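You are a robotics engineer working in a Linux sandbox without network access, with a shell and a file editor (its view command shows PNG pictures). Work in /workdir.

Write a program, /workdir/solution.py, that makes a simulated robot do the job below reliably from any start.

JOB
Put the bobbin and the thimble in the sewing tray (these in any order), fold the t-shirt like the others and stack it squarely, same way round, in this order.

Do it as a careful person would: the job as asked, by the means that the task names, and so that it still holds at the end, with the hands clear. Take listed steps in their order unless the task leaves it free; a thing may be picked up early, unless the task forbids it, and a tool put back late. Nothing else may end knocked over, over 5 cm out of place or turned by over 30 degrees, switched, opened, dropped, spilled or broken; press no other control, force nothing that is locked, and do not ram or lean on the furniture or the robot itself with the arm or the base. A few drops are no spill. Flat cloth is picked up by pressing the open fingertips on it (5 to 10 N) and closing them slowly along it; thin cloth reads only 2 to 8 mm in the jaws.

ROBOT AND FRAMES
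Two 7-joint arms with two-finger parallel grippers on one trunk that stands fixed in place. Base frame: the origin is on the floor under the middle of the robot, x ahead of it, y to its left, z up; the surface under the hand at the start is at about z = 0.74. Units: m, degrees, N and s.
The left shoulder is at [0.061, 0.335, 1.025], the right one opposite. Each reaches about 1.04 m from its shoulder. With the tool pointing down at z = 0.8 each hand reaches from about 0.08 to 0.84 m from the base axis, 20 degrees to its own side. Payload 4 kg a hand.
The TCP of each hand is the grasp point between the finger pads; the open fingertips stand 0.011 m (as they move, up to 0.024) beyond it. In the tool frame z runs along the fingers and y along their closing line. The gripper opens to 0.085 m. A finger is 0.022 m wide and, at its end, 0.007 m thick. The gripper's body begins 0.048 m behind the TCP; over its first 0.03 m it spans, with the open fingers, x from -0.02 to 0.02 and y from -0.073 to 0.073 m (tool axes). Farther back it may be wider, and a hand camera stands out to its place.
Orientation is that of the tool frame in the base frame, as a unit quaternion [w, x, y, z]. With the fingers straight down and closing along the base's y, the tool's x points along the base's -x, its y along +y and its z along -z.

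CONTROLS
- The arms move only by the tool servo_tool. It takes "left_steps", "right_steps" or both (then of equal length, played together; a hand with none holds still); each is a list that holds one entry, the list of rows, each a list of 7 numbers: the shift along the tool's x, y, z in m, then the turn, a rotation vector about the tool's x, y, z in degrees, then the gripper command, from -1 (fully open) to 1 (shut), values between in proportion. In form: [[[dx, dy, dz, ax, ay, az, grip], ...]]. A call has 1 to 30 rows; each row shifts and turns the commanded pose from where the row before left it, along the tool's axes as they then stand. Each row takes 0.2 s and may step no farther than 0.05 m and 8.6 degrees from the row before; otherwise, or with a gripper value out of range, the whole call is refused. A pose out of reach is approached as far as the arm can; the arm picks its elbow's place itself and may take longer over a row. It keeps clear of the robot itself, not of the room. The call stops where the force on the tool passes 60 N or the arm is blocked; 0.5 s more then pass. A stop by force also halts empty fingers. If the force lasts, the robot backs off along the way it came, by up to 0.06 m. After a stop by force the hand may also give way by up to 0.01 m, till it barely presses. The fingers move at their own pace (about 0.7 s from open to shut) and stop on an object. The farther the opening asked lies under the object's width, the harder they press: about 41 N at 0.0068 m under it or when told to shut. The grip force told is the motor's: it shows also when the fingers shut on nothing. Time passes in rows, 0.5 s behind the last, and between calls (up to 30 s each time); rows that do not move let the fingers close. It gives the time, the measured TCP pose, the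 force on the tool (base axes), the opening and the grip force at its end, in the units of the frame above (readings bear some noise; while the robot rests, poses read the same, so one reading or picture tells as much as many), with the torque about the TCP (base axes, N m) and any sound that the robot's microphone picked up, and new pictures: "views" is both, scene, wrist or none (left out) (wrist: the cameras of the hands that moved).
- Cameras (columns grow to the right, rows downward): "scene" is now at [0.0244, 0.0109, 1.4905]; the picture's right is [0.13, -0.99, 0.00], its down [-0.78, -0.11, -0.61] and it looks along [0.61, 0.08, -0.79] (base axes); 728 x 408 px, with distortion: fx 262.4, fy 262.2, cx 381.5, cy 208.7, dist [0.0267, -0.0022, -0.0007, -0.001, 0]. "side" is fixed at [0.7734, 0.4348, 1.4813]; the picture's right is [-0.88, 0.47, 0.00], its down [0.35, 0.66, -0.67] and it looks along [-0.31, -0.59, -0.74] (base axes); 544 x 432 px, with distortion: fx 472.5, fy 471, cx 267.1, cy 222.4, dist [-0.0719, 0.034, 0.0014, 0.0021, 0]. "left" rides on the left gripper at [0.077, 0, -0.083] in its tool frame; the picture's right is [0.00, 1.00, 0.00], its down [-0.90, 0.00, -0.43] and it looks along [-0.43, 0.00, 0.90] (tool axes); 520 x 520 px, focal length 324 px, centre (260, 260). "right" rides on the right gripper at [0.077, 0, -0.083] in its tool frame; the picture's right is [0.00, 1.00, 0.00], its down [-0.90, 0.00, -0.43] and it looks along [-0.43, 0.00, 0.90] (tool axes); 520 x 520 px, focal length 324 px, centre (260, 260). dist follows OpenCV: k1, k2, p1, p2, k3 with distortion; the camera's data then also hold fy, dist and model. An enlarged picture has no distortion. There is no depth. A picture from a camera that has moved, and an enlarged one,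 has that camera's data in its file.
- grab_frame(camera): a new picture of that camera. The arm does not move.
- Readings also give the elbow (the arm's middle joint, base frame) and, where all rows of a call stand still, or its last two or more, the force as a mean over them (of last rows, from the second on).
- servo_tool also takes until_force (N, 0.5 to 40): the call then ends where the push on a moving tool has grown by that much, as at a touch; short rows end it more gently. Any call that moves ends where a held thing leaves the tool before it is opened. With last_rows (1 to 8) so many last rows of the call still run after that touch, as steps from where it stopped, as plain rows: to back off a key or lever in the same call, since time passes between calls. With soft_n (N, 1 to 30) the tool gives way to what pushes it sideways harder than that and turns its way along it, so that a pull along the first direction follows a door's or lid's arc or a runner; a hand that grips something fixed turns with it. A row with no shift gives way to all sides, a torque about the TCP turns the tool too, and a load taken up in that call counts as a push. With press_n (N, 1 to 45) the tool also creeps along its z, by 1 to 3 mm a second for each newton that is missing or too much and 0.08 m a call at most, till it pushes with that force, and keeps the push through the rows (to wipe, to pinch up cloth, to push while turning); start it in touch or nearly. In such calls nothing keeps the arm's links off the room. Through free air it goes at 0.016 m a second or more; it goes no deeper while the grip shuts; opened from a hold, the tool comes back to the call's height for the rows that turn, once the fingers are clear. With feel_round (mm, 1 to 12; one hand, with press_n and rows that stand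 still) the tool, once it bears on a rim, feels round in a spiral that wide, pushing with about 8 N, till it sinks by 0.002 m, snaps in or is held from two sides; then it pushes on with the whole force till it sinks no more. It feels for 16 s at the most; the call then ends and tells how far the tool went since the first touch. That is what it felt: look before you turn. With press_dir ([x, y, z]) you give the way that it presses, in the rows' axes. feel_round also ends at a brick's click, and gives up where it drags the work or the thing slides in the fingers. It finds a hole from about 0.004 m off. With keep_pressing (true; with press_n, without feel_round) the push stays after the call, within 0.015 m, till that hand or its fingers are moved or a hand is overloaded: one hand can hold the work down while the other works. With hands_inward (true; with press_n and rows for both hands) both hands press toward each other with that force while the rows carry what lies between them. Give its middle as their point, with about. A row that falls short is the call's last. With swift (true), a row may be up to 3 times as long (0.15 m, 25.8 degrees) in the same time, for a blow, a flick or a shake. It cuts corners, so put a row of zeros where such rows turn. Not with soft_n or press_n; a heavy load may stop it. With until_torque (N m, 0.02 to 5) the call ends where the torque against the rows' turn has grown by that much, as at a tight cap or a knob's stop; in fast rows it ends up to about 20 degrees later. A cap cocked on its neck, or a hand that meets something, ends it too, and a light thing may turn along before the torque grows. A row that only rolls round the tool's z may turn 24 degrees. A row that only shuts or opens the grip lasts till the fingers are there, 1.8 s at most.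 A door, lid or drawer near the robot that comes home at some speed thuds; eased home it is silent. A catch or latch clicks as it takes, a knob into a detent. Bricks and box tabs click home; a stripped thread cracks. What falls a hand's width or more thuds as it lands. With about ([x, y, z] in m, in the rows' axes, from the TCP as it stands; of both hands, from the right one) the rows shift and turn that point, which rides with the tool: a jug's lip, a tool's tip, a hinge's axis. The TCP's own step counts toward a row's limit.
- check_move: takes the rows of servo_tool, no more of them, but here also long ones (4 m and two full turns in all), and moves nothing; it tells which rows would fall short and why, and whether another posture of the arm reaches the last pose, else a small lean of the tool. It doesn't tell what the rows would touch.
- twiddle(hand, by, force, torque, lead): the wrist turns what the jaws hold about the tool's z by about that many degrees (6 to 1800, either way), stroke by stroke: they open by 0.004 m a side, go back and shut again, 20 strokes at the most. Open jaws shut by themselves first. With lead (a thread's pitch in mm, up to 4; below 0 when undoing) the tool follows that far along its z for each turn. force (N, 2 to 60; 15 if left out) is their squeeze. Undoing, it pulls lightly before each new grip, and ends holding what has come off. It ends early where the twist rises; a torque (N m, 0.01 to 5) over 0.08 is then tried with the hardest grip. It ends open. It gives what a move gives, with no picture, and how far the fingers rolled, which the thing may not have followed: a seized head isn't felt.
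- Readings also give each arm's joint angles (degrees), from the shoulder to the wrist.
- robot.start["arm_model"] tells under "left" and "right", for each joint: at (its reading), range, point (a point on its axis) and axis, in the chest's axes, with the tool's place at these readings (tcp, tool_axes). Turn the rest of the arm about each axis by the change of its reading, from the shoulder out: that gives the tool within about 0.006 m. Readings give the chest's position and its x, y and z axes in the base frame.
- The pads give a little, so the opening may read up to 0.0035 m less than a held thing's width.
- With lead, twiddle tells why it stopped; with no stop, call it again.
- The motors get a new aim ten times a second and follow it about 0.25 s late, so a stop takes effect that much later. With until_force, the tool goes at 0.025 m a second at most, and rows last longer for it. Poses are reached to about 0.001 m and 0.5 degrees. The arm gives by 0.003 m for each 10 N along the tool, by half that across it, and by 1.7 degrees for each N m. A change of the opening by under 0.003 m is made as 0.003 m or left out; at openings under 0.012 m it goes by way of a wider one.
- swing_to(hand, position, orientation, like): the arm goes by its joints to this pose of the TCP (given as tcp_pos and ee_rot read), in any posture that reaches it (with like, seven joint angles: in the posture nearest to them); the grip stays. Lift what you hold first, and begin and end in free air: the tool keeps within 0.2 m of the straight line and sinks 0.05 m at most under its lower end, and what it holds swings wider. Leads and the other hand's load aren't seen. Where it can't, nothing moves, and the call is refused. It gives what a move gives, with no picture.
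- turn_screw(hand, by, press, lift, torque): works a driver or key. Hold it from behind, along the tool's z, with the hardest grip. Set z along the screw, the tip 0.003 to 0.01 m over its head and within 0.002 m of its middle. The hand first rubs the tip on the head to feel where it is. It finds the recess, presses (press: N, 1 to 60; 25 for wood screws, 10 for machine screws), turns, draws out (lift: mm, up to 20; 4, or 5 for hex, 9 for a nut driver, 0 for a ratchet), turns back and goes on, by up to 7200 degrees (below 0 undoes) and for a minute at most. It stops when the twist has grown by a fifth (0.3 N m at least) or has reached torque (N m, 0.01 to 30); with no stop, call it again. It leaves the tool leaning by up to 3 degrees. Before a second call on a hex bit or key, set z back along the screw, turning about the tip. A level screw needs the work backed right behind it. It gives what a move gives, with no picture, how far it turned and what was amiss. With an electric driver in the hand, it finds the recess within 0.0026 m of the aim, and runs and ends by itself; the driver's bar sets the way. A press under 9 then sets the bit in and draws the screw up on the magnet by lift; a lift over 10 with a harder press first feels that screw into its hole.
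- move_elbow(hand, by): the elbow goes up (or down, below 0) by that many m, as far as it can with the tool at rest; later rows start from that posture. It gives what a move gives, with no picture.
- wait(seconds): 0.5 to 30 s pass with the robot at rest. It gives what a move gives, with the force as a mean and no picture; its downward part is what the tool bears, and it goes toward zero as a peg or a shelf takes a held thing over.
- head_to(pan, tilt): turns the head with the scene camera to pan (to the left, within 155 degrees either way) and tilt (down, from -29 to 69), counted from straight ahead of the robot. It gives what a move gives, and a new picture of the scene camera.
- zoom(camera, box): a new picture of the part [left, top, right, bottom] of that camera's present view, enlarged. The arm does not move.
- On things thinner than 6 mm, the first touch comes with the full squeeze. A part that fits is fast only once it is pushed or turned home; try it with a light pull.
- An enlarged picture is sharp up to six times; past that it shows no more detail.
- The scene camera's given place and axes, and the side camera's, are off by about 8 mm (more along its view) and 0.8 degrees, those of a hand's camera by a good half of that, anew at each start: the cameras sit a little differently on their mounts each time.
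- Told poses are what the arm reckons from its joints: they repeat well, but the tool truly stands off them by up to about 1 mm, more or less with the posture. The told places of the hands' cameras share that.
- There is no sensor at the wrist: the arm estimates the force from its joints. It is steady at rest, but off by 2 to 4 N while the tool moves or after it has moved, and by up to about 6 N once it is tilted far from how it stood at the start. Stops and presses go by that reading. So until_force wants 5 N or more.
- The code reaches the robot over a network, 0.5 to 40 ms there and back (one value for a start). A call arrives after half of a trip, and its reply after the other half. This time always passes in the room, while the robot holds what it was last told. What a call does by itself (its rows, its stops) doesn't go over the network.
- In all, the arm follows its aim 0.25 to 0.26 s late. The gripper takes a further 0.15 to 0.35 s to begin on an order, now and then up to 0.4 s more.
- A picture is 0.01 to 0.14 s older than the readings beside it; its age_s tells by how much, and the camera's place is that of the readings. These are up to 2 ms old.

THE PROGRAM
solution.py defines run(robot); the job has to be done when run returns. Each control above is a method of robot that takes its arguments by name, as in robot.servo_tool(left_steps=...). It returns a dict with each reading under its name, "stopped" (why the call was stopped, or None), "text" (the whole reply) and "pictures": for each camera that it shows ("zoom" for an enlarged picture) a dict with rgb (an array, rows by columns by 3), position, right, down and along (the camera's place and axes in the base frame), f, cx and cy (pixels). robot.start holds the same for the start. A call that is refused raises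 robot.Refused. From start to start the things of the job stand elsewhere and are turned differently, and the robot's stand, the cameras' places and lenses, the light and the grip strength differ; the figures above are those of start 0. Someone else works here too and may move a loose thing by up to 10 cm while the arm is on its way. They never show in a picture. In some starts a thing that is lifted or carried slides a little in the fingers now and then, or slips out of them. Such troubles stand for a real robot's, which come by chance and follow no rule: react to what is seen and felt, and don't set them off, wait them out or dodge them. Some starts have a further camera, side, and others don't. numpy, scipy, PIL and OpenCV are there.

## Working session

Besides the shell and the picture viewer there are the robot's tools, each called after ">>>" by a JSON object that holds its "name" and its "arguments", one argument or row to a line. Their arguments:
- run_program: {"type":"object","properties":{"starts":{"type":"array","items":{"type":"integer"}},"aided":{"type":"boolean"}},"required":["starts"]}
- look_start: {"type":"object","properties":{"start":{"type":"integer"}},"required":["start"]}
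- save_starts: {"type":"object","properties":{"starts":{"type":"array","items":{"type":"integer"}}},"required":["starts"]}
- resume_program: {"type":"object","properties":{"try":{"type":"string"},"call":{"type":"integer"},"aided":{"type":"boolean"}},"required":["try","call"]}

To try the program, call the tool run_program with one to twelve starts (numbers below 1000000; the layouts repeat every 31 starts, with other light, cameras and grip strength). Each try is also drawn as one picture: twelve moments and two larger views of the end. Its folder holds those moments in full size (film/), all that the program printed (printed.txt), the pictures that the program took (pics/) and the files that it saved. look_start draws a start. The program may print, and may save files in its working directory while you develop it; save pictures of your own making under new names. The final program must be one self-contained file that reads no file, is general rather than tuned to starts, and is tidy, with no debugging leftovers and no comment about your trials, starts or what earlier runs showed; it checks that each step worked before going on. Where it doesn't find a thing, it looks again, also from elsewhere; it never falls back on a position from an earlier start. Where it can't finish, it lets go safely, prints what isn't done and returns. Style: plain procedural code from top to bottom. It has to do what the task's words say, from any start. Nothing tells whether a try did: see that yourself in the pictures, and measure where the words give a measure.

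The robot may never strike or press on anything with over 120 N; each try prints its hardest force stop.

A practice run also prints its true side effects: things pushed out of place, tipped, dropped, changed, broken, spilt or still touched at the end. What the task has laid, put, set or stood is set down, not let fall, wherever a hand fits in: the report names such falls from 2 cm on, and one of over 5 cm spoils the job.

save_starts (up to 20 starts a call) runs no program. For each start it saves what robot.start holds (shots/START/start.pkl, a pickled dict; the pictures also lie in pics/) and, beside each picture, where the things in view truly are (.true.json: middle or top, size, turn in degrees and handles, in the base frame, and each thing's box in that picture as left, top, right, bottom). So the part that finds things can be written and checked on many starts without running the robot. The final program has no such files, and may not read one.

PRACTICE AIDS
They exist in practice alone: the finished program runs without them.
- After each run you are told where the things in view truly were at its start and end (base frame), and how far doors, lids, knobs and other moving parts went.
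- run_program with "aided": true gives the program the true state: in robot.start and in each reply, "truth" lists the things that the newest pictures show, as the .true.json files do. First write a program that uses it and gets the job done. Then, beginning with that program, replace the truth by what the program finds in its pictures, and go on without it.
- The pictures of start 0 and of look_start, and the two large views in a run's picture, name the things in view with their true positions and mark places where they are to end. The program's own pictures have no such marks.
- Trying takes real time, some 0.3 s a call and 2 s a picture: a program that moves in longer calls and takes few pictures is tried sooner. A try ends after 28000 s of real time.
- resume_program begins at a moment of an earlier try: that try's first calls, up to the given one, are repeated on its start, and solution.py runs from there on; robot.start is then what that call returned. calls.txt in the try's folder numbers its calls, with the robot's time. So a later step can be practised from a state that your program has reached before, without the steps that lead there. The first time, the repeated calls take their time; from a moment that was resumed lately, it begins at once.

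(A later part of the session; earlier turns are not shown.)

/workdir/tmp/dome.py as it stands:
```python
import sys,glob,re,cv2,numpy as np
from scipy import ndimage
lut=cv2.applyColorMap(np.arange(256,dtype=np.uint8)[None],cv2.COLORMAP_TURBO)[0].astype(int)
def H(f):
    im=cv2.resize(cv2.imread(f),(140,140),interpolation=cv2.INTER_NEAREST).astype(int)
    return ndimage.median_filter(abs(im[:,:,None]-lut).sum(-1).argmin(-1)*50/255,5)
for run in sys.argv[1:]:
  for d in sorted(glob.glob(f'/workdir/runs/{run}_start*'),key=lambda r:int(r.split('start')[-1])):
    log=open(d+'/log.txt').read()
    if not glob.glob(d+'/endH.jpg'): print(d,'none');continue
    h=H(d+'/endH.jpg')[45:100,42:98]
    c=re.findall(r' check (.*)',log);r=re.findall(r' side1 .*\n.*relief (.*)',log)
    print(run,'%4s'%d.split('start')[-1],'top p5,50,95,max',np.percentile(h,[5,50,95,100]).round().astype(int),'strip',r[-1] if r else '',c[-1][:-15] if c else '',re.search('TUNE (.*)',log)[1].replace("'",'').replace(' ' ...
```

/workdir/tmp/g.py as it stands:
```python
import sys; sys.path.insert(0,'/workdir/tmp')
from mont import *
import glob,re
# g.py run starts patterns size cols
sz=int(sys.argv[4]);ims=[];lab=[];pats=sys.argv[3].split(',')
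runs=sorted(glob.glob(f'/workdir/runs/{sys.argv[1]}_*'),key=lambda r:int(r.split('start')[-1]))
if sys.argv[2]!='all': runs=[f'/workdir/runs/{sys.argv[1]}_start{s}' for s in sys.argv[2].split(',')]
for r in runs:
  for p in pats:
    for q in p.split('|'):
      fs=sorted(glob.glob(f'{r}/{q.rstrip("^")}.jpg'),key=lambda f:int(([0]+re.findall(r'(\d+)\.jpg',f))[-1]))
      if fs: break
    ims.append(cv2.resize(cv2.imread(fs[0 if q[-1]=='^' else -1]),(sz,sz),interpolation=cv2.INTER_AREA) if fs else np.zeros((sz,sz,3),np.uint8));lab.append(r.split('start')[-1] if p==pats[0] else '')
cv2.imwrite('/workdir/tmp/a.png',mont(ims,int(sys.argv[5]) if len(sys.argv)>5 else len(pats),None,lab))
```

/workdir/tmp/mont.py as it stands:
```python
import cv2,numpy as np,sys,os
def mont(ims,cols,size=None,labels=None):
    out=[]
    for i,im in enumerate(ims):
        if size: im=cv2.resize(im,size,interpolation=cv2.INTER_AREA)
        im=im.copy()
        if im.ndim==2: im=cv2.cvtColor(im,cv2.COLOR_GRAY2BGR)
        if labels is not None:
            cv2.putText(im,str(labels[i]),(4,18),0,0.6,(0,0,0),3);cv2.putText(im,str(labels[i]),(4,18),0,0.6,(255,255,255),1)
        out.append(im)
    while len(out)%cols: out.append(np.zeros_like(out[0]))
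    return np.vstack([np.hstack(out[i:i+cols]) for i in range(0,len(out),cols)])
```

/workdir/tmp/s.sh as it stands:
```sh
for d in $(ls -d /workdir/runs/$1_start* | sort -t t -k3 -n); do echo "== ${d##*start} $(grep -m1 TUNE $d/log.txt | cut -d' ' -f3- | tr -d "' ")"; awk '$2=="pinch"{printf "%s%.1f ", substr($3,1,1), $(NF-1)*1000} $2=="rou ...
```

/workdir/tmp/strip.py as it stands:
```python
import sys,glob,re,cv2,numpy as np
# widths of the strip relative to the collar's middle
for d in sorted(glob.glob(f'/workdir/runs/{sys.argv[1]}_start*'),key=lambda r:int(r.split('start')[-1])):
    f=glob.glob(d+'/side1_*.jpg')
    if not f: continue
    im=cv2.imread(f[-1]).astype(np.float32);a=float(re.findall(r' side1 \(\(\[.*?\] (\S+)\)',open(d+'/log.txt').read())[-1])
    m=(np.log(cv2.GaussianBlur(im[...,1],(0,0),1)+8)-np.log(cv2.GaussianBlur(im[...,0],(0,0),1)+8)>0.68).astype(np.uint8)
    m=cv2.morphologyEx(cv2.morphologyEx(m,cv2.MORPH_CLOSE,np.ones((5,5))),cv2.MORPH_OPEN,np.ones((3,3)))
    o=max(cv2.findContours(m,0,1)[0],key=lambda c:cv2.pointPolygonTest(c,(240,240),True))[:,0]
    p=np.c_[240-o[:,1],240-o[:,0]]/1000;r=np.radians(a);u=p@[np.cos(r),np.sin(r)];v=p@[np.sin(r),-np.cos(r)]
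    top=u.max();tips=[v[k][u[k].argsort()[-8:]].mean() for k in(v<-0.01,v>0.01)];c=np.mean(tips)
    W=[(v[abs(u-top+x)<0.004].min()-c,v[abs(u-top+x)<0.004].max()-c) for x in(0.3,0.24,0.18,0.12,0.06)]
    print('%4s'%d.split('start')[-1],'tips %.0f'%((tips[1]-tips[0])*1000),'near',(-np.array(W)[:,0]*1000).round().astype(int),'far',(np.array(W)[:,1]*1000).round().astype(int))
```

>>> {"name": "run_program", "arguments": {
  "starts": [630,631,632,639,640,641,644,645,646,647,648,649],
  "aided": true
}}

```text
start 630: the program ran to its end; ended at 481 s after 205 calls; force stops 0; side effects: none; picture: runs/045_start630/film.png
truly, at the start (base frame, m): bobbin middle [0.403, -0.148, 0.759], turned 141.0 degrees; tee tray top [0.528, -0.16, 0.744], turned 96.0 degrees; thimble middle [0.466, -0.418, 0.751], turned 80.0 degrees; baby t-shirt middle [0.596, -0.386, 0.763], its own corners (two of the hem, then the upper outer ends) [[0.665, -0.413, 0.775], [0.522, -0.465, 0.742], [0.551, -0.299, 0.741], [0.678, -0.391, 0.767]], the middle of its top edge [0.674, -0.407, 0.742], 25% lying open; folded baby t-shirt middle [0.65, -0.601, 0.77], turned -56.0 degrees; folded baby t-shirt middle [0.653, -0.594, 0.75], turned -59.0 degrees; reel divider middle [0.467, 0.04, 0.771], turned 0.0 degrees; end cheek middle [0.505, 0.025, 0.771], turned 0.0 degrees; reel divider middle [0.543, 0.04, 0.771], turned 0.0 degrees; reel divider middle [0.581, 0.04, 0.771], turned 0.0 degrees; sewing tray middle [0.528, -0.16, 0.754], turned 96.0 degrees; upright holder middle [0.562, 0.04, 0.747], turned 0.0 degrees; end cheek middle [0.619, 0.025, 0.771], turned 0.0 degrees; guide bar middle [0.436, 0.225, 0.764], turned -180.0 degrees; rod knob middle [0.468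, 0.225, 0.759], turned -180.0 degrees; reel divider middle [0.657, 0.04, 0.771], turned 0.0 degrees
truly, at the end (base frame, m): bobbin middle [0.525, -0.134, 0.763], turned -138.0 degrees; tee tray top [0.528, -0.16, 0.744], turned 96.0 degrees; thimble middle [0.532, -0.188, 0.755], turned 12.0 degrees; baby t-shirt middle [0.639, -0.605, 0.794], its own corners (two of the hem, then the upper outer ends) [[0.684, -0.497, 0.782], [0.743, -0.63, 0.786], [0.613, -0.605, 0.794], [0.655, -0.609, 0.79]], the middle of its top edge [0.712, -0.572, 0.782], 29% lying open; reel rod middle [0.5, 0.228, 0.764], turned -180.0 degrees; guide bar middle [0.436, 0.225, 0.764], turned -180.0 degrees; rod knob middle [0.468, 0.225, 0.759], turned -180.0 degrees; rod holder middle [0.467, 0.225, 0.752], turned -90.0 degrees; folded baby t-shirt middle [0.65, -0.601, 0.77], turned -56.0 degrees; folded baby t-shirt middle [0.653, -0.594, 0.75], turned -59.0 degrees; sewing tray middle [0.528, -0.16, 0.754], turned 96.0 degrees; dispenser board middle [0.631, 0.225, 0.75], turned -90.0 degrees

start 631: the program ran to its end; ended at 518 s after 197 calls; force stops 0; side effects: none; picture: runs/045_start631/film.png
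truly, at the start (base frame, m): bobbin middle [0.382, -0.12, 0.759], turned -58.0 degrees; tee tray top [0.532, 0.14, 0.744], turned 0.0 degrees; thimble middle [0.388, 0.051, 0.751], turned 49.0 degrees; baby t-shirt middle [0.539, -0.112, 0.763], its own corners (two of the hem, then the upper outer ends) [[0.592, -0.163, 0.775], [0.441, -0.158, 0.742], [0.529, -0.015, 0.741], [0.613, -0.147, 0.767]], the middle of its top edge [0.603, -0.161, 0.742], 25% lying open; folded baby t-shirt middle [0.573, -0.334, 0.77], turned -117.0 degrees; folded baby t-shirt middle [0.581, -0.336, 0.75], turned -120.0 degrees; end cheek middle [0.455, 0.275, 0.771], turned 0.0 degrees; reel divider middle [0.417, 0.29, 0.771], turned 0.0 degrees; reel divider middle [0.493, 0.29, 0.771], turned 0.0 degrees; sewing tray middle [0.532, 0.14, 0.754], turned 0.0 degrees; reel divider middle [0.531, 0.29, 0.771], turned 0.0 degrees; end cheek middle [0.569, 0.275, 0.771], turned 0.0 degrees; upright holder middle [0.512, 0.29, 0.747], turned 0.0 degrees; reel divider middle [0.607, 0.29, 0.771], turned 0.0 degrees; guide bar middle [0.386, 0.475, 0.764], turned -180.0 degrees; rod knob middle [0.418, 0.475, 0.759], turned -180.0 degrees
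truly, at the end (base frame, m): bobbin middle [0.508, 0.141, 0.763], turned 4.0 degrees; tee tray top [0.532, 0.14, 0.744], turned 0.0 degrees; thimble middle [0.56, 0.138, 0.755], turned 94.0 degrees; baby t-shirt middle [0.556, -0.326, 0.794], its own corners (two of the hem, then the upper outer ends) [[0.657, -0.319, 0.782], [0.588, -0.395, 0.784], [0.545, -0.313, 0.8], [0.547, -0.319, 0.789]], the middle of its top edge [0.633, -0.374, 0.782], 28% lying open; guide bar middle [0.386, 0.475, 0.764], turned -180.0 degrees; rod knob middle [0.418, 0.475, 0.759], turned -180.0 degrees; reel rod middle [0.45, 0.478, 0.764], turned -180.0 degrees; rod holder middle [0.417, 0.475, 0.752], turned -90.0 degrees; reel divider middle [0.417, 0.29, 0.771], turned 0.0 degrees; folded baby t-shirt middle [0.573, -0.334, 0.77], turned -117.0 degrees; end cheek middle [0.455, 0.275, 0.771], turned 0.0 degrees; reel divider middle [0.493, 0.29, 0.771], turned 0.0 degrees; folded baby t-shirt middle [0.581, -0.336, 0.75], turned -120.0 degrees; reel divider middle [0.531, 0.29, 0.771], turned 0.0 degrees; dispenser board middle [0.581, 0.475, 0.75], turned -90.0 degrees; upright holder middle [0.512, 0.29, 0.747], turned 0.0 degrees

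start 632: the program ran to its end; ended at 463 s after 192 calls; force stops 0; side effects: none; picture: runs/045_start632/film.png
truly, at the start (base frame, m): bobbin middle [0.572, -0.124, 0.759], turned 1.0 degrees; tee tray top [0.632, 0.04, 0.744], turned 0.0 degrees; thimble middle [0.449, -0.119, 0.751], turned -21.0 degrees; baby t-shirt middle [0.654, -0.223, 0.763], its own corners (two of the hem, then the upper outer ends) [[0.716, -0.263, 0.775], [0.566, -0.288, 0.742], [0.625, -0.13, 0.741], [0.733, -0.243, 0.767]], the middle of its top edge [0.726, -0.258, 0.742], 24% lying open; reel divider middle [0.517, 0.19, 0.771], turned 0.0 degrees; end cheek middle [0.555, 0.175, 0.771], turned 0.0 degrees; reel divider middle [0.593, 0.19, 0.771], turned 0.0 degrees; reel divider middle [0.631, 0.19, 0.771], turned 0.0 degrees; upright holder middle [0.612, 0.19, 0.747], turned 0.0 degrees; end cheek middle [0.669, 0.175, 0.771], turned 0.0 degrees; folded baby t-shirt middle [0.633, -0.424, 0.77], turned -107.0 degrees; sewing tray middle [0.632, 0.04, 0.754], turned 0.0 degrees; reel divider middle [0.707, 0.19, 0.771], turned 0.0 degrees; folded baby t-shirt middle [0.641, -0.431, 0.75], turned -109.0 degrees; guide bar middle [0.486, 0.375, 0.764], turned -180.0 degrees; rod knob middle [0.518, 0.375, 0.759], turned -180.0 degrees
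truly, at the end (base frame, m): bobbin middle [0.604, 0.039, 0.763], turned -14.0 degrees; tee tray top [0.632, 0.04, 0.744], turned 0.0 degrees; thimble middle [0.659, 0.039, 0.755], turned 23.0 degrees; baby t-shirt middle [0.616, -0.43, 0.793], its own corners (two of the hem, then the upper outer ends) [[0.713, -0.383, 0.782], [0.668, -0.513, 0.783], [0.601, -0.409, 0.796], [0.604, -0.436, 0.785]], the middle of its top edge [0.706, -0.464, 0.782], 31% lying open; guide bar middle [0.486, 0.375, 0.764], turned -180.0 degrees; rod knob middle [0.518, 0.375, 0.759], turned -180.0 degrees; reel rod middle [0.55, 0.378, 0.764], turned -180.0 degrees; rod holder middle [0.517, 0.375, 0.752], turned -90.0 degrees; folded baby t-shirt middle [0.633, -0.424, 0.77], turned -107.0 degrees; folded baby t-shirt middle [0.641, -0.431, 0.75], turned -109.0 degrees; reel divider middle [0.517, 0.19, 0.771], turned 0.0 degrees; end cheek middle [0.555, 0.175, 0.771], turned 0.0 degrees; dispenser board middle [0.681, 0.375, 0.75], turned -90.0 degrees; reel divider middle [0.593, 0.19, 0.771], turned 0.0 degrees

start 639: the program ran to its end; ended at 513 s after 196 calls; force stops 0; side effects: none; picture: runs/045_start639/film.png
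truly, at the start (base frame, m): bobbin middle [0.47, -0.067, 0.759], turned 98.0 degrees; tee tray top [0.482, 0.09, 0.744], turned 0.0 degrees; thimble middle [0.314, 0.005, 0.751], turned -105.0 degrees; baby t-shirt middle [0.557, -0.185, 0.763], its own corners (two of the hem, then the upper outer ends) [[0.61, -0.237, 0.775], [0.458, -0.23, 0.742], [0.548, -0.088, 0.741], [0.63, -0.22, 0.767]], the middle of its top edge [0.621, -0.234, 0.742], 25% lying open; sewing tray middle [0.482, 0.09, 0.754], turned 0.0 degrees; reel divider middle [0.443, 0.24, 0.771], turned 0.0 degrees; end cheek middle [0.405, 0.225, 0.771], turned 0.0 degrees; reel divider middle [0.481, 0.24, 0.771], turned 0.0 degrees; end cheek middle [0.519, 0.225, 0.771], turned 0.0 degrees; reel divider middle [0.367, 0.24, 0.771], turned 0.0 degrees; reel divider middle [0.557, 0.24, 0.771], turned 0.0 degrees; upright holder middle [0.462, 0.24, 0.747], turned 0.0 degrees; folded baby t-shirt middle [0.453, -0.436, 0.77], turned -92.0 degrees; folded baby t-shirt middle [0.461, -0.436, 0.75], turned -95.0 degrees; rod knob middle [0.367, 0.425, 0.759], turned -180.0 degrees
truly, at the end (base frame, m): bobbin middle [0.458, 0.095, 0.763], turned 147.0 degrees; tee tray top [0.482, 0.09, 0.744], turned 0.0 degrees; thimble middle [0.508, 0.09, 0.755], turned -60.0 degrees; baby t-shirt middle [0.463, -0.434, 0.794], its own corners (two of the hem, then the upper outer ends) [[0.473, -0.452, 0.782], [0.52, -0.476, 0.791], [0.441, -0.404, 0.799], [0.531, -0.342, 0.741]], the middle of its top edge [0.541, -0.442, 0.78], 30% lying open; reel rod middle [0.4, 0.428, 0.764], turned -180.0 degrees; guide bar middle [0.336, 0.425, 0.764], turned -180.0 degrees; folded baby t-shirt middle [0.453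, -0.436, 0.77], turned -92.0 degrees; rod knob middle [0.367, 0.425, 0.759], turned -180.0 degrees; rod holder middle [0.367, 0.425, 0.752], turned -90.0 degrees; folded baby t-shirt middle [0.461, -0.436, 0.75], turned -95.0 degrees; dispenser board middle [0.531, 0.425, 0.75], turned -90.0 degrees; reel divider middle [0.367, 0.24, 0.771], turned 0.0 degrees; reel divider middle [0.443, 0.24, 0.771], turned 0.0 degrees; end cheek middle [0.405, 0.225, 0.771], turned 0.0 degrees; reel divider middle [0.481, 0.24, 0.771], turned 0.0 degrees; upright holder middle [0.462, 0.24, 0.747], turned 0.0 degrees

start 640: the program ran to its end; ended at 511 s after 194 calls; force stops 0; side effects: none; picture: runs/045_start640/film.png
truly, at the start (base frame, m): bobbin middle [0.319, -0.24, 0.759], turned 73.0 degrees; tee tray top [0.482, 0.09, 0.744], turned 0.0 degrees; thimble middle [0.449, -0.155, 0.751], turned -93.0 degrees; baby t-shirt middle [0.54, -0.131, 0.763], its own corners (two of the hem, then the upper outer ends) [[0.599, -0.176, 0.775], [0.448, -0.187, 0.742], [0.52, -0.036, 0.741], [0.618, -0.157, 0.767]], the middle of its top edge [0.61, -0.172, 0.742], 25% lying open; folded baby t-shirt middle [0.452, -0.389, 0.77], turned -75.0 degrees; folded baby t-shirt middle [0.46, -0.378, 0.75], turned -78.0 degrees; sewing tray middle [0.482, 0.09, 0.754], turned 0.0 degrees; end cheek middle [0.405, 0.225, 0.771], turned 0.0 degrees; reel divider middle [0.367, 0.24, 0.771], turned 0.0 degrees; reel divider middle [0.443, 0.24, 0.771], turned 0.0 degrees; reel divider middle [0.481, 0.24, 0.771], turned 0.0 degrees; end cheek middle [0.519, 0.225, 0.771], turned 0.0 degrees; upright holder middle [0.462, 0.24, 0.747], turned 0.0 degrees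; reel divider middle [0.557, 0.24, 0.771], turned 0.0 degrees
truly, at the end (base frame, m): bobbin middle [0.456, 0.091, 0.763], turned 27.0 degrees; tee tray top [0.482, 0.09, 0.744], turned 0.0 degrees; thimble middle [0.511, 0.091, 0.755], turned -63.0 degrees; baby t-shirt middle [0.441, -0.385, 0.793], its own corners (two of the hem, then the upper outer ends) [[0.509, -0.326, 0.784], [0.505, -0.4, 0.787], [0.42, -0.388, 0.785], [0.467, -0.391, 0.789]], the middle of its top edge [0.533, -0.381, 0.789], 28% lying open; reel rod middle [0.4, 0.428, 0.764], turned -180.0 degrees; guide bar middle [0.336, 0.425, 0.764], turned -180.0 degrees; rod knob middle [0.367, 0.425, 0.759], turned -180.0 degrees; folded baby t-shirt middle [0.452, -0.389, 0.77], turned -75.0 degrees; rod holder middle [0.367, 0.425, 0.752], turned -90.0 degrees; folded baby t-shirt middle [0.46, -0.378, 0.75], turned -78.0 degrees; dispenser board middle [0.531, 0.425, 0.75], turned -90.0 degrees; reel divider middle [0.367, 0.24, 0.771], turned 0.0 degrees; reel divider middle [0.443, 0.24, 0.771], turned 0.0 degrees; end cheek middle [0.405, 0.225, 0.771], turned 0.0 degrees; reel divider middle [0.481, 0.24, 0.771], turned 0.0 degrees; upright holder middle [0.462, 0.24, 0.747], turned 0.0 degrees

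start 641: the program ran to its end; ended at 429 s after 187 calls; force stops 0; side effects: none; picture: runs/045_start641/film.png
truly, at the start (base frame, m): bobbin middle [0.373, -0.018, 0.759], turned -72.0 degrees; tee tray top [0.482, 0.09, 0.744], turned 0.0 degrees; thimble middle [0.292, -0.212, 0.751], turned -24.0 degrees; baby t-shirt middle [0.571, -0.198, 0.763], its own corners (two of the hem, then the upper outer ends) [[0.602, -0.265, 0.775], [0.462, -0.205, 0.742], [0.596, -0.105, 0.741], [0.627, -0.258, 0.767]], the middle of its top edge [0.613, -0.267, 0.742], 25% lying open; folded baby t-shirt middle [0.534, -0.379, 0.77], turned -116.0 degrees; end cheek middle [0.519, 0.225, 0.771], turned 0.0 degrees; reel divider middle [0.557, 0.24, 0.771], turned 0.0 degrees; reel divider middle [0.481, 0.24, 0.771], turned 0.0 degrees; reel divider middle [0.443, 0.24, 0.771], turned 0.0 degrees; folded baby t-shirt middle [0.542, -0.382, 0.75], turned -118.0 degrees; sewing tray middle [0.482, 0.09, 0.754], turned 0.0 degrees; end cheek middle [0.405, 0.225, 0.771], turned 0.0 degrees; upright holder middle [0.462, 0.24, 0.747], turned 0.0 degrees; reel divider middle [0.367, 0.24, 0.771], turned 0.0 degrees; dispenser board middle [0.531, 0.425, 0.75], turned -90.0 degrees; rod knob middle [0.367, 0.425, 0.759], turned -180.0 degrees
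truly, at the end (base frame, m): bobbin middle [0.458, 0.09, 0.763], turned -26.0 degrees; tee tray top [0.482, 0.09, 0.744], turned 0.0 degrees; thimble middle [0.51, 0.091, 0.755], turned 37.0 degrees; baby t-shirt middle [0.526, -0.368, 0.794], its own corners (two of the hem, then the upper outer ends) [[0.61, -0.371, 0.784], [0.588, -0.42, 0.786], [0.515, -0.357, 0.796], [0.495, -0.363, 0.785]], the middle of its top edge [0.602, -0.413, 0.782], 28% lying open; reel rod middle [0.4, 0.428, 0.764], turned -180.0 degrees; guide bar middle [0.336, 0.425, 0.764], turned -180.0 degrees; rod knob middle [0.367, 0.425, 0.759], turned -180.0 degrees; rod holder middle [0.367, 0.425, 0.752], turned -90.0 degrees; folded baby t-shirt middle [0.534, -0.379, 0.77], turned -116.0 degrees; dispenser board middle [0.531, 0.425, 0.75], turned -90.0 degrees; folded baby t-shirt middle [0.542, -0.382, 0.75], turned -118.0 degrees; reel divider middle [0.367, 0.24, 0.771], turned 0.0 degrees; reel divider middle [0.443, 0.24, 0.771], turned 0.0 degrees; end cheek middle [0.405, 0.225, 0.771], turned 0.0 degrees; reel divider middle [0.481, 0.24, 0.771], turned 0.0 degrees; upright holder middle [0.462, 0.24, 0.747], turned 0.0 degrees

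start 644: the program ran to its end; ended at 507 s after 196 calls; force stops 0; side effects: none; picture: runs/045_start644/film.png
truly, at the start (base frame, m): bobbin middle [0.526, -0.02, 0.759], turned 74.0 degrees; tee tray top [0.482, 0.09, 0.744], turned 0.0 degrees; thimble middle [0.277, -0.133, 0.751], turned -174.0 degrees; baby t-shirt middle [0.555, -0.17, 0.763], its own corners (two of the hem, then the upper outer ends) [[0.618, -0.208, 0.775], [0.469, -0.237, 0.742], [0.524, -0.078, 0.741], [0.634, -0.188, 0.767]], the middle of its top edge [0.628, -0.203, 0.742], 25% lying open; reel divider middle [0.443, 0.24, 0.771], turned 0.0 degrees; end cheek middle [0.405, 0.225, 0.771], turned 0.0 degrees; reel divider middle [0.481, 0.24, 0.771], turned 0.0 degrees; reel divider middle [0.367, 0.24, 0.771], turned 0.0 degrees; end cheek middle [0.519, 0.225, 0.771], turned 0.0 degrees; sewing tray middle [0.482, 0.09, 0.754], turned 0.0 degrees; upright holder middle [0.462, 0.24, 0.747], turned 0.0 degrees; reel divider middle [0.557, 0.24, 0.771], turned 0.0 degrees; folded baby t-shirt middle [0.621, -0.421, 0.77], turned -85.0 degrees; folded baby t-shirt middle [0.631, -0.414, 0.75], turned -88.0 degrees; rod knob middle [0.368, 0.425, 0.759], turned -180.0 degrees; guide bar middle [0.336, 0.425, 0.764], turned -180.0 degrees
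truly, at the end (base frame, m): bobbin middle [0.509, 0.09, 0.763], turned 103.0 degrees; tee tray top [0.482, 0.09, 0.744], turned 0.0 degrees; thimble middle [0.457, 0.091, 0.755], turned -114.0 degrees; baby t-shirt middle [0.611, -0.421, 0.792], its own corners (two of the hem, then the upper outer ends) [[0.678, -0.374, 0.782], [0.683, -0.5, 0.774], [0.603, -0.41, 0.795], [0.613, -0.435, 0.787]], the middle of its top edge [0.694, -0.418, 0.782], 32% lying open; reel rod middle [0.4, 0.428, 0.764], turned -180.0 degrees; guide bar middle [0.336, 0.425, 0.764], turned -180.0 degrees; rod knob middle [0.368, 0.425, 0.759], turned -180.0 degrees; rod holder middle [0.367, 0.425, 0.752], turned -90.0 degrees; dispenser board middle [0.531, 0.425, 0.75], turned -90.0 degrees; reel divider middle [0.367, 0.24, 0.771], turned 0.0 degrees; reel divider middle [0.443, 0.24, 0.771], turned 0.0 degrees; end cheek middle [0.405, 0.225, 0.771], turned 0.0 degrees; reel divider middle [0.481, 0.24, 0.771], turned 0.0 degrees; folded baby t-shirt middle [0.621, -0.421, 0.77], turned -85.0 degrees; upright holder middle [0.462, 0.24, 0.747], turned 0.0 degrees; end cheek middle [0.519, 0.225, 0.771], turned 0.0 degrees

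start 645: the program ran to its end; ended at 508 s after 199 calls; force stops 0; side effects: none; picture: runs/045_start645/film.png
truly, at the start (base frame, m): bobbin middle [0.509, 0.111, 0.759], turned 71.0 degrees; tee tray top [0.632, 0.14, 0.744], turned 0.0 degrees; thimble middle [0.559, -0.156, 0.751], turned -14.0 degrees; baby t-shirt middle [0.705, -0.128, 0.763], its own corners (two of the hem, then the upper outer ends) [[0.765, -0.172, 0.775], [0.614, -0.186, 0.742], [0.683, -0.033, 0.741], [0.783, -0.153, 0.767]], the middle of its top edge [0.775, -0.168, 0.742], 25% lying open; folded baby t-shirt middle [0.58, -0.339, 0.77], turned -66.0 degrees; folded baby t-shirt middle [0.586, -0.327, 0.75], turned -68.0 degrees; reel divider middle [0.517, 0.29, 0.771], turned 0.0 degrees; end cheek middle [0.555, 0.275, 0.771], turned 0.0 degrees; reel divider middle [0.593, 0.29, 0.771], turned 0.0 degrees; reel divider middle [0.631, 0.29, 0.771], turned 0.0 degrees; sewing tray middle [0.632, 0.14, 0.754], turned 0.0 degrees; upright holder middle [0.612, 0.29, 0.747], turned 0.0 degrees; end cheek middle [0.669, 0.275, 0.771], turned 0.0 degrees; reel divider middle [0.707, 0.29, 0.771], turned 0.0 degrees; guide bar middle [0.486, 0.475, 0.764], turned -180.0 degrees; rod knob middle [0.518, 0.475, 0.759], turned -180.0 degrees
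truly, at the end (base frame, m): bobbin middle [0.605, 0.139, 0.763], turned 56.0 degrees; tee tray top [0.632, 0.14, 0.744], turned 0.0 degrees; thimble middle [0.658, 0.141, 0.755], turned 32.0 degrees; baby t-shirt middle [0.571, -0.344, 0.794], its own corners (two of the hem, then the upper outer ends) [[0.609, -0.275, 0.782], [0.631, -0.39, 0.794], [0.569, -0.325, 0.803], [0.566, -0.358, 0.792]], the middle of its top edge [0.657, -0.311, 0.783], 30% lying open; guide bar middle [0.486, 0.475, 0.764], turned -180.0 degrees; rod knob middle [0.518, 0.475, 0.759], turned -180.0 degrees; folded baby t-shirt middle [0.58, -0.339, 0.77], turned -66.0 degrees; rod holder middle [0.517, 0.475, 0.752], turned -90.0 degrees; reel rod middle [0.55, 0.478, 0.764], turned -180.0 degrees; reel divider middle [0.517, 0.29, 0.771], turned 0.0 degrees; folded baby t-shirt middle [0.586, -0.327, 0.75], turned -68.0 degrees; end cheek middle [0.555, 0.275, 0.771], turned 0.0 degrees; reel divider middle [0.593, 0.29, 0.771], turned 0.0 degrees; reel divider middle [0.631, 0.29, 0.771], turned 0.0 degrees; upright holder middle [0.612, 0.29, 0.747], turned 0.0 degrees; dispenser board middle [0.681, 0.475, 0.75], turned -90.0 degrees

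start 646: the program ran to its end; ended at 122 s after 51 calls; force stops 0; side effects: none; picture: runs/045_start646/film.png
truly, at the start (base frame, m): bobbin middle [0.392, 0.112, 0.759], turned 57.0 degrees; tee tray top [0.532, 0.14, 0.744], turned 0.0 degrees; thimble middle [0.526, 0.027, 0.751], turned -56.0 degrees; baby t-shirt middle [0.612, -0.066, 0.763], its own corners (two of the hem, then the upper outer ends) [[0.678, -0.099, 0.775], [0.531, -0.138, 0.742], [0.575, 0.024, 0.741], [0.693, -0.078, 0.767]], the middle of its top edge [0.688, -0.094, 0.742], 25% lying open; reel divider middle [0.493, 0.29, 0.771], turned 0.0 degrees; end cheek middle [0.455, 0.275, 0.771], turned 0.0 degrees; reel divider middle [0.531, 0.29, 0.771], turned 0.0 degrees; reel divider middle [0.417, 0.29, 0.771], turned 0.0 degrees; end cheek middle [0.569, 0.275, 0.771], turned 0.0 degrees; upright holder middle [0.512, 0.29, 0.747], turned 0.0 degrees; reel divider middle [0.607, 0.29, 0.771], turned 0.0 degrees; sewing tray middle [0.532, 0.14, 0.754], turned 0.0 degrees; folded baby t-shirt middle [0.504, -0.336, 0.77], turned -52.0 degrees; folded baby t-shirt middle [0.506, -0.329, 0.75], turned -54.0 degrees; rod knob middle [0.418, 0.475, 0.759], turned -180.0 degrees; guide bar middle [0.386, 0.475, 0.764], turned -180.0 degrees
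truly, at the end (base frame, m): bobbin middle [0.39, 0.212, 0.759], turned 21.0 degrees; tee tray top [0.532, 0.14, 0.744], turned 0.0 degrees; thimble middle [0.526, 0.027, 0.751], turned -56.0 degrees; baby t-shirt middle [0.612, -0.066, 0.763], its own corners (two of the hem, then the upper outer ends) [[0.678, -0.099, 0.775], [0.531, -0.138, 0.742], [0.575, 0.024, 0.741], [0.693, -0.078, 0.767]], the middle of its top edge [0.688, -0.094, 0.742], 25% lying open; folded baby t-shirt middle [0.504, -0.336, 0.77], turned -52.0 degrees; reel divider middle [0.417, 0.29, 0.771], turned 0.0 degrees; end cheek middle [0.455, 0.275, 0.771], turned 0.0 degrees; folded baby t-shirt middle [0.506, -0.329, 0.75], turned -54.0 degrees; reel divider middle [0.493, 0.29, 0.771], turned 0.0 degrees; sewing tray middle [0.532, 0.14, 0.754], turned 0.0 degrees; reel divider middle [0.531, 0.29, 0.771], turned 0.0 degrees; upright holder middle [0.512, 0.29, 0.747], turned 0.0 degrees; end cheek middle [0.569, 0.275, 0.771], turned 0.0 degrees; reel divider middle [0.607, 0.29, 0.771], turned 0.0 degrees; guide bar middle [0.386, 0.475, 0.764], turned -180.0 degrees; rod knob middle [0.418, 0.475, 0.759], turned -180.0 degrees
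Stopped, as the bobbin is not to be found. Not done: put the bobbin and the thimble in the tray; fold the t-shirt; stack it squarely.

start 647: the program ran to its end; ended at 556 s after 224 calls; force stops 0; side effects: none; picture: runs/045_start647/film.png
truly, at the start (base frame, m): bobbin middle [0.446, -0.042, 0.759], turned -171.0 degrees; tee tray top [0.632, 0.14, 0.744], turned 0.0 degrees; thimble middle [0.57, -0.015, 0.751], turned -139.0 degrees; baby t-shirt middle [0.721, -0.152, 0.763], its own corners (two of the hem, then the upper outer ends) [[0.777, -0.2, 0.775], [0.626, -0.204, 0.742], [0.706, -0.056, 0.741], [0.797, -0.183, 0.767]], the middle of its top edge [0.788, -0.197, 0.742], 25% lying open; folded baby t-shirt middle [0.653, -0.345, 0.77], turned -103.0 degrees; reel divider middle [0.517, 0.29, 0.771], turned 0.0 degrees; end cheek middle [0.555, 0.275, 0.771], turned 0.0 degrees; folded baby t-shirt middle [0.661, -0.352, 0.75], turned -105.0 degrees; reel divider middle [0.593, 0.29, 0.771], turned 0.0 degrees; reel divider middle [0.631, 0.29, 0.771], turned 0.0 degrees; sewing tray middle [0.632, 0.14, 0.754], turned 0.0 degrees; upright holder middle [0.612, 0.29, 0.747], turned 0.0 degrees; end cheek middle [0.669, 0.275, 0.771], turned 0.0 degrees; reel divider middle [0.707, 0.29, 0.771], turned 0.0 degrees; guide bar middle [0.485, 0.475, 0.764], turned -180.0 degrees; rod knob middle [0.517, 0.475, 0.759], turned -180.0 degrees
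truly, at the end (base frame, m): bobbin middle [0.607, 0.14, 0.763], turned -125.0 degrees; tee tray top [0.632, 0.14, 0.744], turned 0.0 degrees; thimble middle [0.661, 0.14, 0.755], turned -96.0 degrees; baby t-shirt middle [0.649, -0.347, 0.793], its own corners (two of the hem, then the upper outer ends) [[0.725, -0.331, 0.784], [0.711, -0.393, 0.787], [0.655, -0.33, 0.802], [0.638, -0.354, 0.791]], the middle of its top edge [0.741, -0.378, 0.776], 30% lying open; guide bar middle [0.485, 0.475, 0.764], turned -180.0 degrees; rod knob middle [0.517, 0.475, 0.759], turned -180.0 degrees; rod holder middle [0.517, 0.475, 0.752], turned -90.0 degrees; reel rod middle [0.549, 0.478, 0.764], turned -180.0 degrees; reel divider middle [0.517, 0.29, 0.771], turned 0.0 degrees; end cheek middle [0.555, 0.275, 0.771], turned 0.0 degrees; folded baby t-shirt middle [0.653, -0.345, 0.77], turned -103.0 degrees; reel divider middle [0.593, 0.29, 0.771], turned 0.0 degrees; folded baby t-shirt middle [0.661, -0.352, 0.75], turned -105.0 degrees; reel divider middle [0.631, 0.29, 0.771], turned 0.0 degrees; upright holder middle [0.612, 0.29, 0.747], turned 0.0 degrees; dispenser board middle [0.681, 0.475, 0.75], turned -90.0 degrees

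start 648: the program ran to its end; ended at 479 s after 196 calls; force stops 0; side effects: none; picture: runs/045_start648/film.png
truly, at the start (base frame, m): bobbin middle [0.439, -0.127, 0.759], turned -131.0 degrees; tee tray top [0.482, -0.01, 0.744], turned 0.0 degrees; thimble middle [0.322, -0.237, 0.751], turned -17.0 degrees; baby t-shirt middle [0.578, -0.232, 0.763], its own corners (two of the hem, then the upper outer ends) [[0.611, -0.298, 0.775], [0.47, -0.243, 0.742], [0.601, -0.138, 0.741], [0.635, -0.29, 0.767]], the middle of its top edge [0.622, -0.3, 0.742], 25% lying open; end cheek middle [0.405, 0.125, 0.771], turned 0.0 degrees; reel divider middle [0.367, 0.14, 0.771], turned 0.0 degrees; reel divider middle [0.443, 0.14, 0.771], turned 0.0 degrees; sewing tray middle [0.482, -0.01, 0.754], turned 0.0 degrees; reel divider middle [0.481, 0.14, 0.771], turned 0.0 degrees; upright holder middle [0.462, 0.14, 0.747], turned 0.0 degrees; end cheek middle [0.519, 0.125, 0.771], turned 0.0 degrees; reel divider middle [0.557, 0.14, 0.771], turned 0.0 degrees; folded baby t-shirt middle [0.589, -0.487, 0.77], turned -111.0 degrees; folded baby t-shirt middle [0.597, -0.492, 0.75], turned -113.0 degrees; guide bar middle [0.336, 0.325, 0.764], turned -180.0 degrees; rod knob middle [0.368, 0.325, 0.759], turned -180.0 degrees
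truly, at the end (base frame, m): bobbin middle [0.456, -0.011, 0.763], turned -161.0 degrees; tee tray top [0.482, -0.01, 0.744], turned 0.0 degrees; thimble middle [0.508, -0.011, 0.755], turned -32.0 degrees; baby t-shirt middle [0.575, -0.483, 0.793], its own corners (two of the hem, then the upper outer ends) [[0.662, -0.488, 0.789], [0.636, -0.549, 0.79], [0.571, -0.474, 0.803], [0.577, -0.479, 0.791]], the middle of its top edge [0.654, -0.522, 0.784], 29% lying open; reel rod middle [0.4, 0.328, 0.764], turned -180.0 degrees; guide bar middle [0.336, 0.325, 0.764], turned -180.0 degrees; rod knob middle [0.368, 0.325, 0.759], turned -180.0 degrees; rod holder middle [0.367, 0.325, 0.752], turned -90.0 degrees; folded baby t-shirt middle [0.589, -0.487, 0.77], turned -111.0 degrees; dispenser board middle [0.531, 0.325, 0.75], turned -90.0 degrees; folded baby t-shirt middle [0.597, -0.492, 0.75], turned -113.0 degrees; reel divider middle [0.367, 0.14, 0.771], turned 0.0 degrees; reel divider middle [0.443, 0.14, 0.771], turned 0.0 degrees; end cheek middle [0.405, 0.125, 0.771], turned 0.0 degrees; reel divider middle [0.481, 0.14, 0.771], turned 0.0 degrees; upright holder middle [0.462, 0.14, 0.747], turned 0.0 degrees

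start 649: the program ran to its end; ended at 512 s after 208 calls; force stops 0; side effects: none; picture: runs/045_start649/film.png
truly, at the start (base frame, m): bobbin middle [0.423, -0.184, 0.759], turned 71.0 degrees; tee tray top [0.532, 0.14, 0.744], turned 0.0 degrees; thimble middle [0.377, 0.05, 0.751], turned 158.0 degrees; baby t-shirt middle [0.541, -0.134, 0.763], its own corners (two of the hem, then the upper outer ends) [[0.577, -0.199, 0.775], [0.434, -0.149, 0.742], [0.561, -0.039, 0.741], [0.601, -0.189, 0.767]], the middle of its top edge [0.588, -0.2, 0.742], 25% lying open; sewing tray middle [0.532, 0.14, 0.754], turned 0.0 degrees; folded baby t-shirt middle [0.596, -0.312, 0.77], turned -98.0 degrees; folded baby t-shirt middle [0.604, -0.316, 0.75], turned -101.0 degrees; end cheek middle [0.569, 0.275, 0.771], turned 0.0 degrees; reel divider middle [0.531, 0.29, 0.771], turned 0.0 degrees; reel divider middle [0.493, 0.29, 0.771], turned 0.0 degrees; end cheek middle [0.455, 0.275, 0.771], turned 0.0 degrees; reel divider middle [0.607, 0.29, 0.771], turned 0.0 degrees; upright holder middle [0.512, 0.29, 0.747], turned 0.0 degrees; reel divider middle [0.417, 0.29, 0.771], turned 0.0 degrees; dispenser board middle [0.581, 0.475, 0.75], turned -90.0 degrees; rod knob middle [0.417, 0.475, 0.759], turned -180.0 degrees
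truly, at the end (base frame, m): bobbin middle [0.505, 0.141, 0.763], turned 58.0 degrees; tee tray top [0.532, 0.14, 0.744], turned 0.0 degrees; thimble middle [0.558, 0.14, 0.755], turned -158.0 degrees; baby t-shirt middle [0.593, -0.31, 0.794], its own corners (two of the hem, then the upper outer ends) [[0.678, -0.282, 0.785], [0.647, -0.37, 0.782], [0.584, -0.294, 0.805], [0.587, -0.317, 0.789]], the middle of its top edge [0.681, -0.319, 0.786], 28% lying open; guide bar middle [0.385, 0.475, 0.764], turned -180.0 degrees; rod knob middle [0.417, 0.475, 0.759], turned -180.0 degrees; reel rod middle [0.449, 0.478, 0.764], turned -180.0 degrees; rod holder middle [0.417, 0.475, 0.752], turned -90.0 degrees; reel divider middle [0.417, 0.29, 0.771], turned 0.0 degrees; end cheek middle [0.455, 0.275, 0.771], turned 0.0 degrees; reel divider middle [0.493, 0.29, 0.771], turned 0.0 degrees; folded baby t-shirt middle [0.596, -0.312, 0.77], turned -98.0 degrees; reel divider middle [0.531, 0.29, 0.771], turned 0.0 degrees; dispenser board middle [0.581, 0.475, 0.75], turned -90.0 degrees; upright holder middle [0.512, 0.29, 0.747], turned 0.0 degrees; folded baby t-shirt middle [0.604, -0.316, 0.75], turned -101.0 degrees
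```

```bash
cd /workdir; sh tmp/s.sh 045 | grep -v "^-0" | cut -c1-220 | sed 's/<[0-9]* STOP stopped in row [0-9]* ([a-z]* hand): the held[^>]*>//'; python3 tmp/strip.py 045; python3 tmp/dome.py 045 | cut -c5-9,36-; cut -c1-200 runs/045_start646/log.txt | tail -12; python3 tmp/g.py 045 630,631,632,639,640,641,644,645,647,648,649 'side1_*,bundle_*,end' 240 6
```

```text
== 630 {sums:((0.2,0.145),(0.197,0.137))}
[lay 2363] [lay 12] l2.4 r2.4 [side 12] l1.6 r3.2 [first 20] [slide 7]  [hem 7] l4.4 r2.0 [first 26] [slide 0] [stack 
== 631 {sums:((0.2,0.145),(0.197,0.137))}
[lay 3] l2.2 r2.5 [side 1118] [side 2] l2.5 r2.5 [first 33] [slide 0]  [hem 13] l3.2 r4.0 [first 1055] [slide 0] [stac
== 632 {sums:((0.19,0.15),(0.185,0.148))}
[lay 6] l2.5 r2.5 [side 12] l2.5 r2.7 [first 34] [hem 34] l4.0 r4.5 [stack 4] sc7.5  
== 639 {sums:((0.2,0.145),(0.197,0.137))}
[lay 4] l2.9 r2.4 [side 29] l3.2 r3.2 [first 12] [slide 0]  [hem 7] l3.2 r4.0 [first 1039] [slide 0] [stack 7] sc6.5 
== 640 {sums:((0.2,0.145),(0.197,0.137))}
[lay 4] l2.0 r2.4 [side 21] l2.7 r3.6 [first 51] [slide 0] [hem 19] l3.2 r3.6 [first 19] [slide 0]  [stack 3] sc4.4 <4
== 641 {sums:((0.2,0.145),(0.197,0.137))}
[lay 12] l2.3 r2.3 [side 16] l2.3 r2.8 [hem 8] l3.7 r3.9 [first 1088] [slide 0] [stack 5] sc7.1  
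== 644 {sums:((0.2,0.145),(0.197,0.137))}
[lay 4] l2.4 r2.4 [side 16] l2.8 r3.2 [first 12] [slide 0]  [hem 8] l4.3 r4.1 [first 1061] [slide 0] [stack 4] sc5.2 
== 645 {sums:((0.19,0.15),(0.185,0.148))}
[lay 3] l1.9 r2.4 [side 1070] [side 1] l2.4 r1.9 [first 22] [slide 1] [hem 11] l2.4 r2.4 [first 1395] [slide 0] [stack 5] sc4.3 <475 STOP stopped in row 2 (right hand): the held thing left the tool; the commanded pose is
== 646 {sums:((0.19,0.15),(0.185,0.148))}
<118 GIVEUP the bobbin is not to be found> 

== 647 {sums:((0.2,0.145),(0.197,0.137))}
[lay 6] l2.1 r2.8 [side 12] l2.3 r2.3 [first 17] [slide 0] [hem 9] l2.8 r2.8 [first 1030] [slide 0] [stack 3] sc4.8 
== 648 {sums:((0.2,0.145),(0.197,0.137))}
[lay 5] l2.4 r2.4 [side 12] l2.0 r2.7 [first 16] [slide 1] [hem 7] l3.2 r4.1 [first 1253] [slide 0] [stack 4] sc6.8 
== 649 {sums:((0.2,0.145),(0.197,0.137))}
[lay 6] l2.0 r2.3 [side 10] l2.3 r2.3 [first 18] [slide 1] [hem 9] l2.9 r3.5 [first 1089] [slide 0]  [stack 4] sc4.9 
 630 tips 84 near [81 85 87 88 85] far [64 65 79 84 93]
 631 tips 84 near [52 60 66 69 68] far [67 74 83 81 81]
 632 tips 84 near [61 66 69 69 66] far [70 81 80 74 76]
 639 tips 83 near [60 66 69 73 75] far [60 61 72 70 71]
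 640 tips 86 near [50 59 63 66 63] far [65 71 78 74 77]
 641 tips 84 near [54 62 69 71 69] far [57 58 79 80 81]
 644 tips 87 near [62 67 72 71 79] far [68 80 87 82 83]
 645 tips 80 near [63 67 69 69 68] far [69 78 75 74 75]
 647 tips 83 near [54 59 67 69 73] far [60 64 75 80 80]
 648 tips 83 near [74 78 79 76 71] far [63 70 76 78 80]
 649 tips 79 near [57 64 71 76 80] far [64 74 72 74 80]
 630  48] strip [ 4. 16. 24. 30.] ([-0.003 -0.003] -3 [0.168 0.174] {sums:((0.2,0.145),(0.197,0.137))}
 631  34] strip [ 4. 16. 30. 40.] ([-0.    -0.005] -3 [0.174 0.159] {sums:((0.2,0.145),(0.197,0.137))}
 632  31] strip [ 4. 16. 32. 38.] ([ 0.007 -0.002] 2 [0.173 0.173] {sums:((0.19,0.15),(0.185,0.148))}
 639  44] strip [ 4. 16. 26. 48.] ([-0.003  0.012] 5 [0.186 0.156] {sums:((0.2,0.145),(0.197,0.137))}
 640  36] strip [ 4. 14. 28. 48.] ([-0.004 -0.001] -2 [0.179 0.156] {sums:((0.2,0.145),(0.197,0.137))}
 641  34] strip [ 2. 14. 30. 50.] ([-0.004  0.002] 3 [0.172 0.158] {sums:((0.2,0.145),(0.197,0.137))}
 644  32] strip [ 2. 14. 34. 52.] ([0.003 0.003] -4 [0.184 0.18 ] {sums:((0.2,0.145),(0.197,0.137))}
 645  36] strip [ 4. 16. 36. 48.] ([0.003 0.006] -7 [0.194 0.158] {sums:((0.19,0.15),(0.185,0.148))}
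kdir/
 647  32] strip [ 4. 16. 32. 52.] ([0.004 0.007] -1 [0.176 0.162] {sums:((0.2,0.145),(0.197,0.137))}
 648  30] strip [ 4.  16.  34.8 64. ] ([ 0.002 -0.003] -3 [0.174 0.167] {sums:((0.2,0.145),(0.197,0.137))}
 649  32] strip [ 4. 16. 32. 50.] ([-0.002  0.004] -1 [0.172 0.162] {sums:((0.2,0.145),(0.197,0.137))}
86 tray None
86 tight travel 0.04458 0.0001403 ((right [ -9.   5.  -0. 101.   0.  73.   0.]) (left [ 28.   5.  -0. 101.   0.  73.   0.]) (right [ 38.  54.  -9.  55. -22.  78. -80.]))
98 part bobbin 0.6524 [0.414 0.186]
98 hover bobbin right [0.399 0.192] [0.409 0.191]
98 part bobbin 0.6705 [0.415 0.187]
98 hover bobbin right [0.409 0.191] [0.411 0.191]
103 grip bobbin 0 False
106 tight travel 0.04458 0.0001403 ((right [ -9.   5.  -0. 101.   0.  73.   0.]) (right [39. 11. -0. 92. -0. 66.  0.]) (left [ 28.   5.  -0. 101.   0.  73.   0.]))
118 part bobbin 0.1704 [0.395 0.189]
118 tray None
118 GIVEUP the bobbin is not to be found
118 tight travel 0.04158 0.0001403 ((left [ 28.   5.  -0. 101.   0.  73.   0.]) (right [ -9.   5.  -0. 101.   0.  73.   0.]))
```

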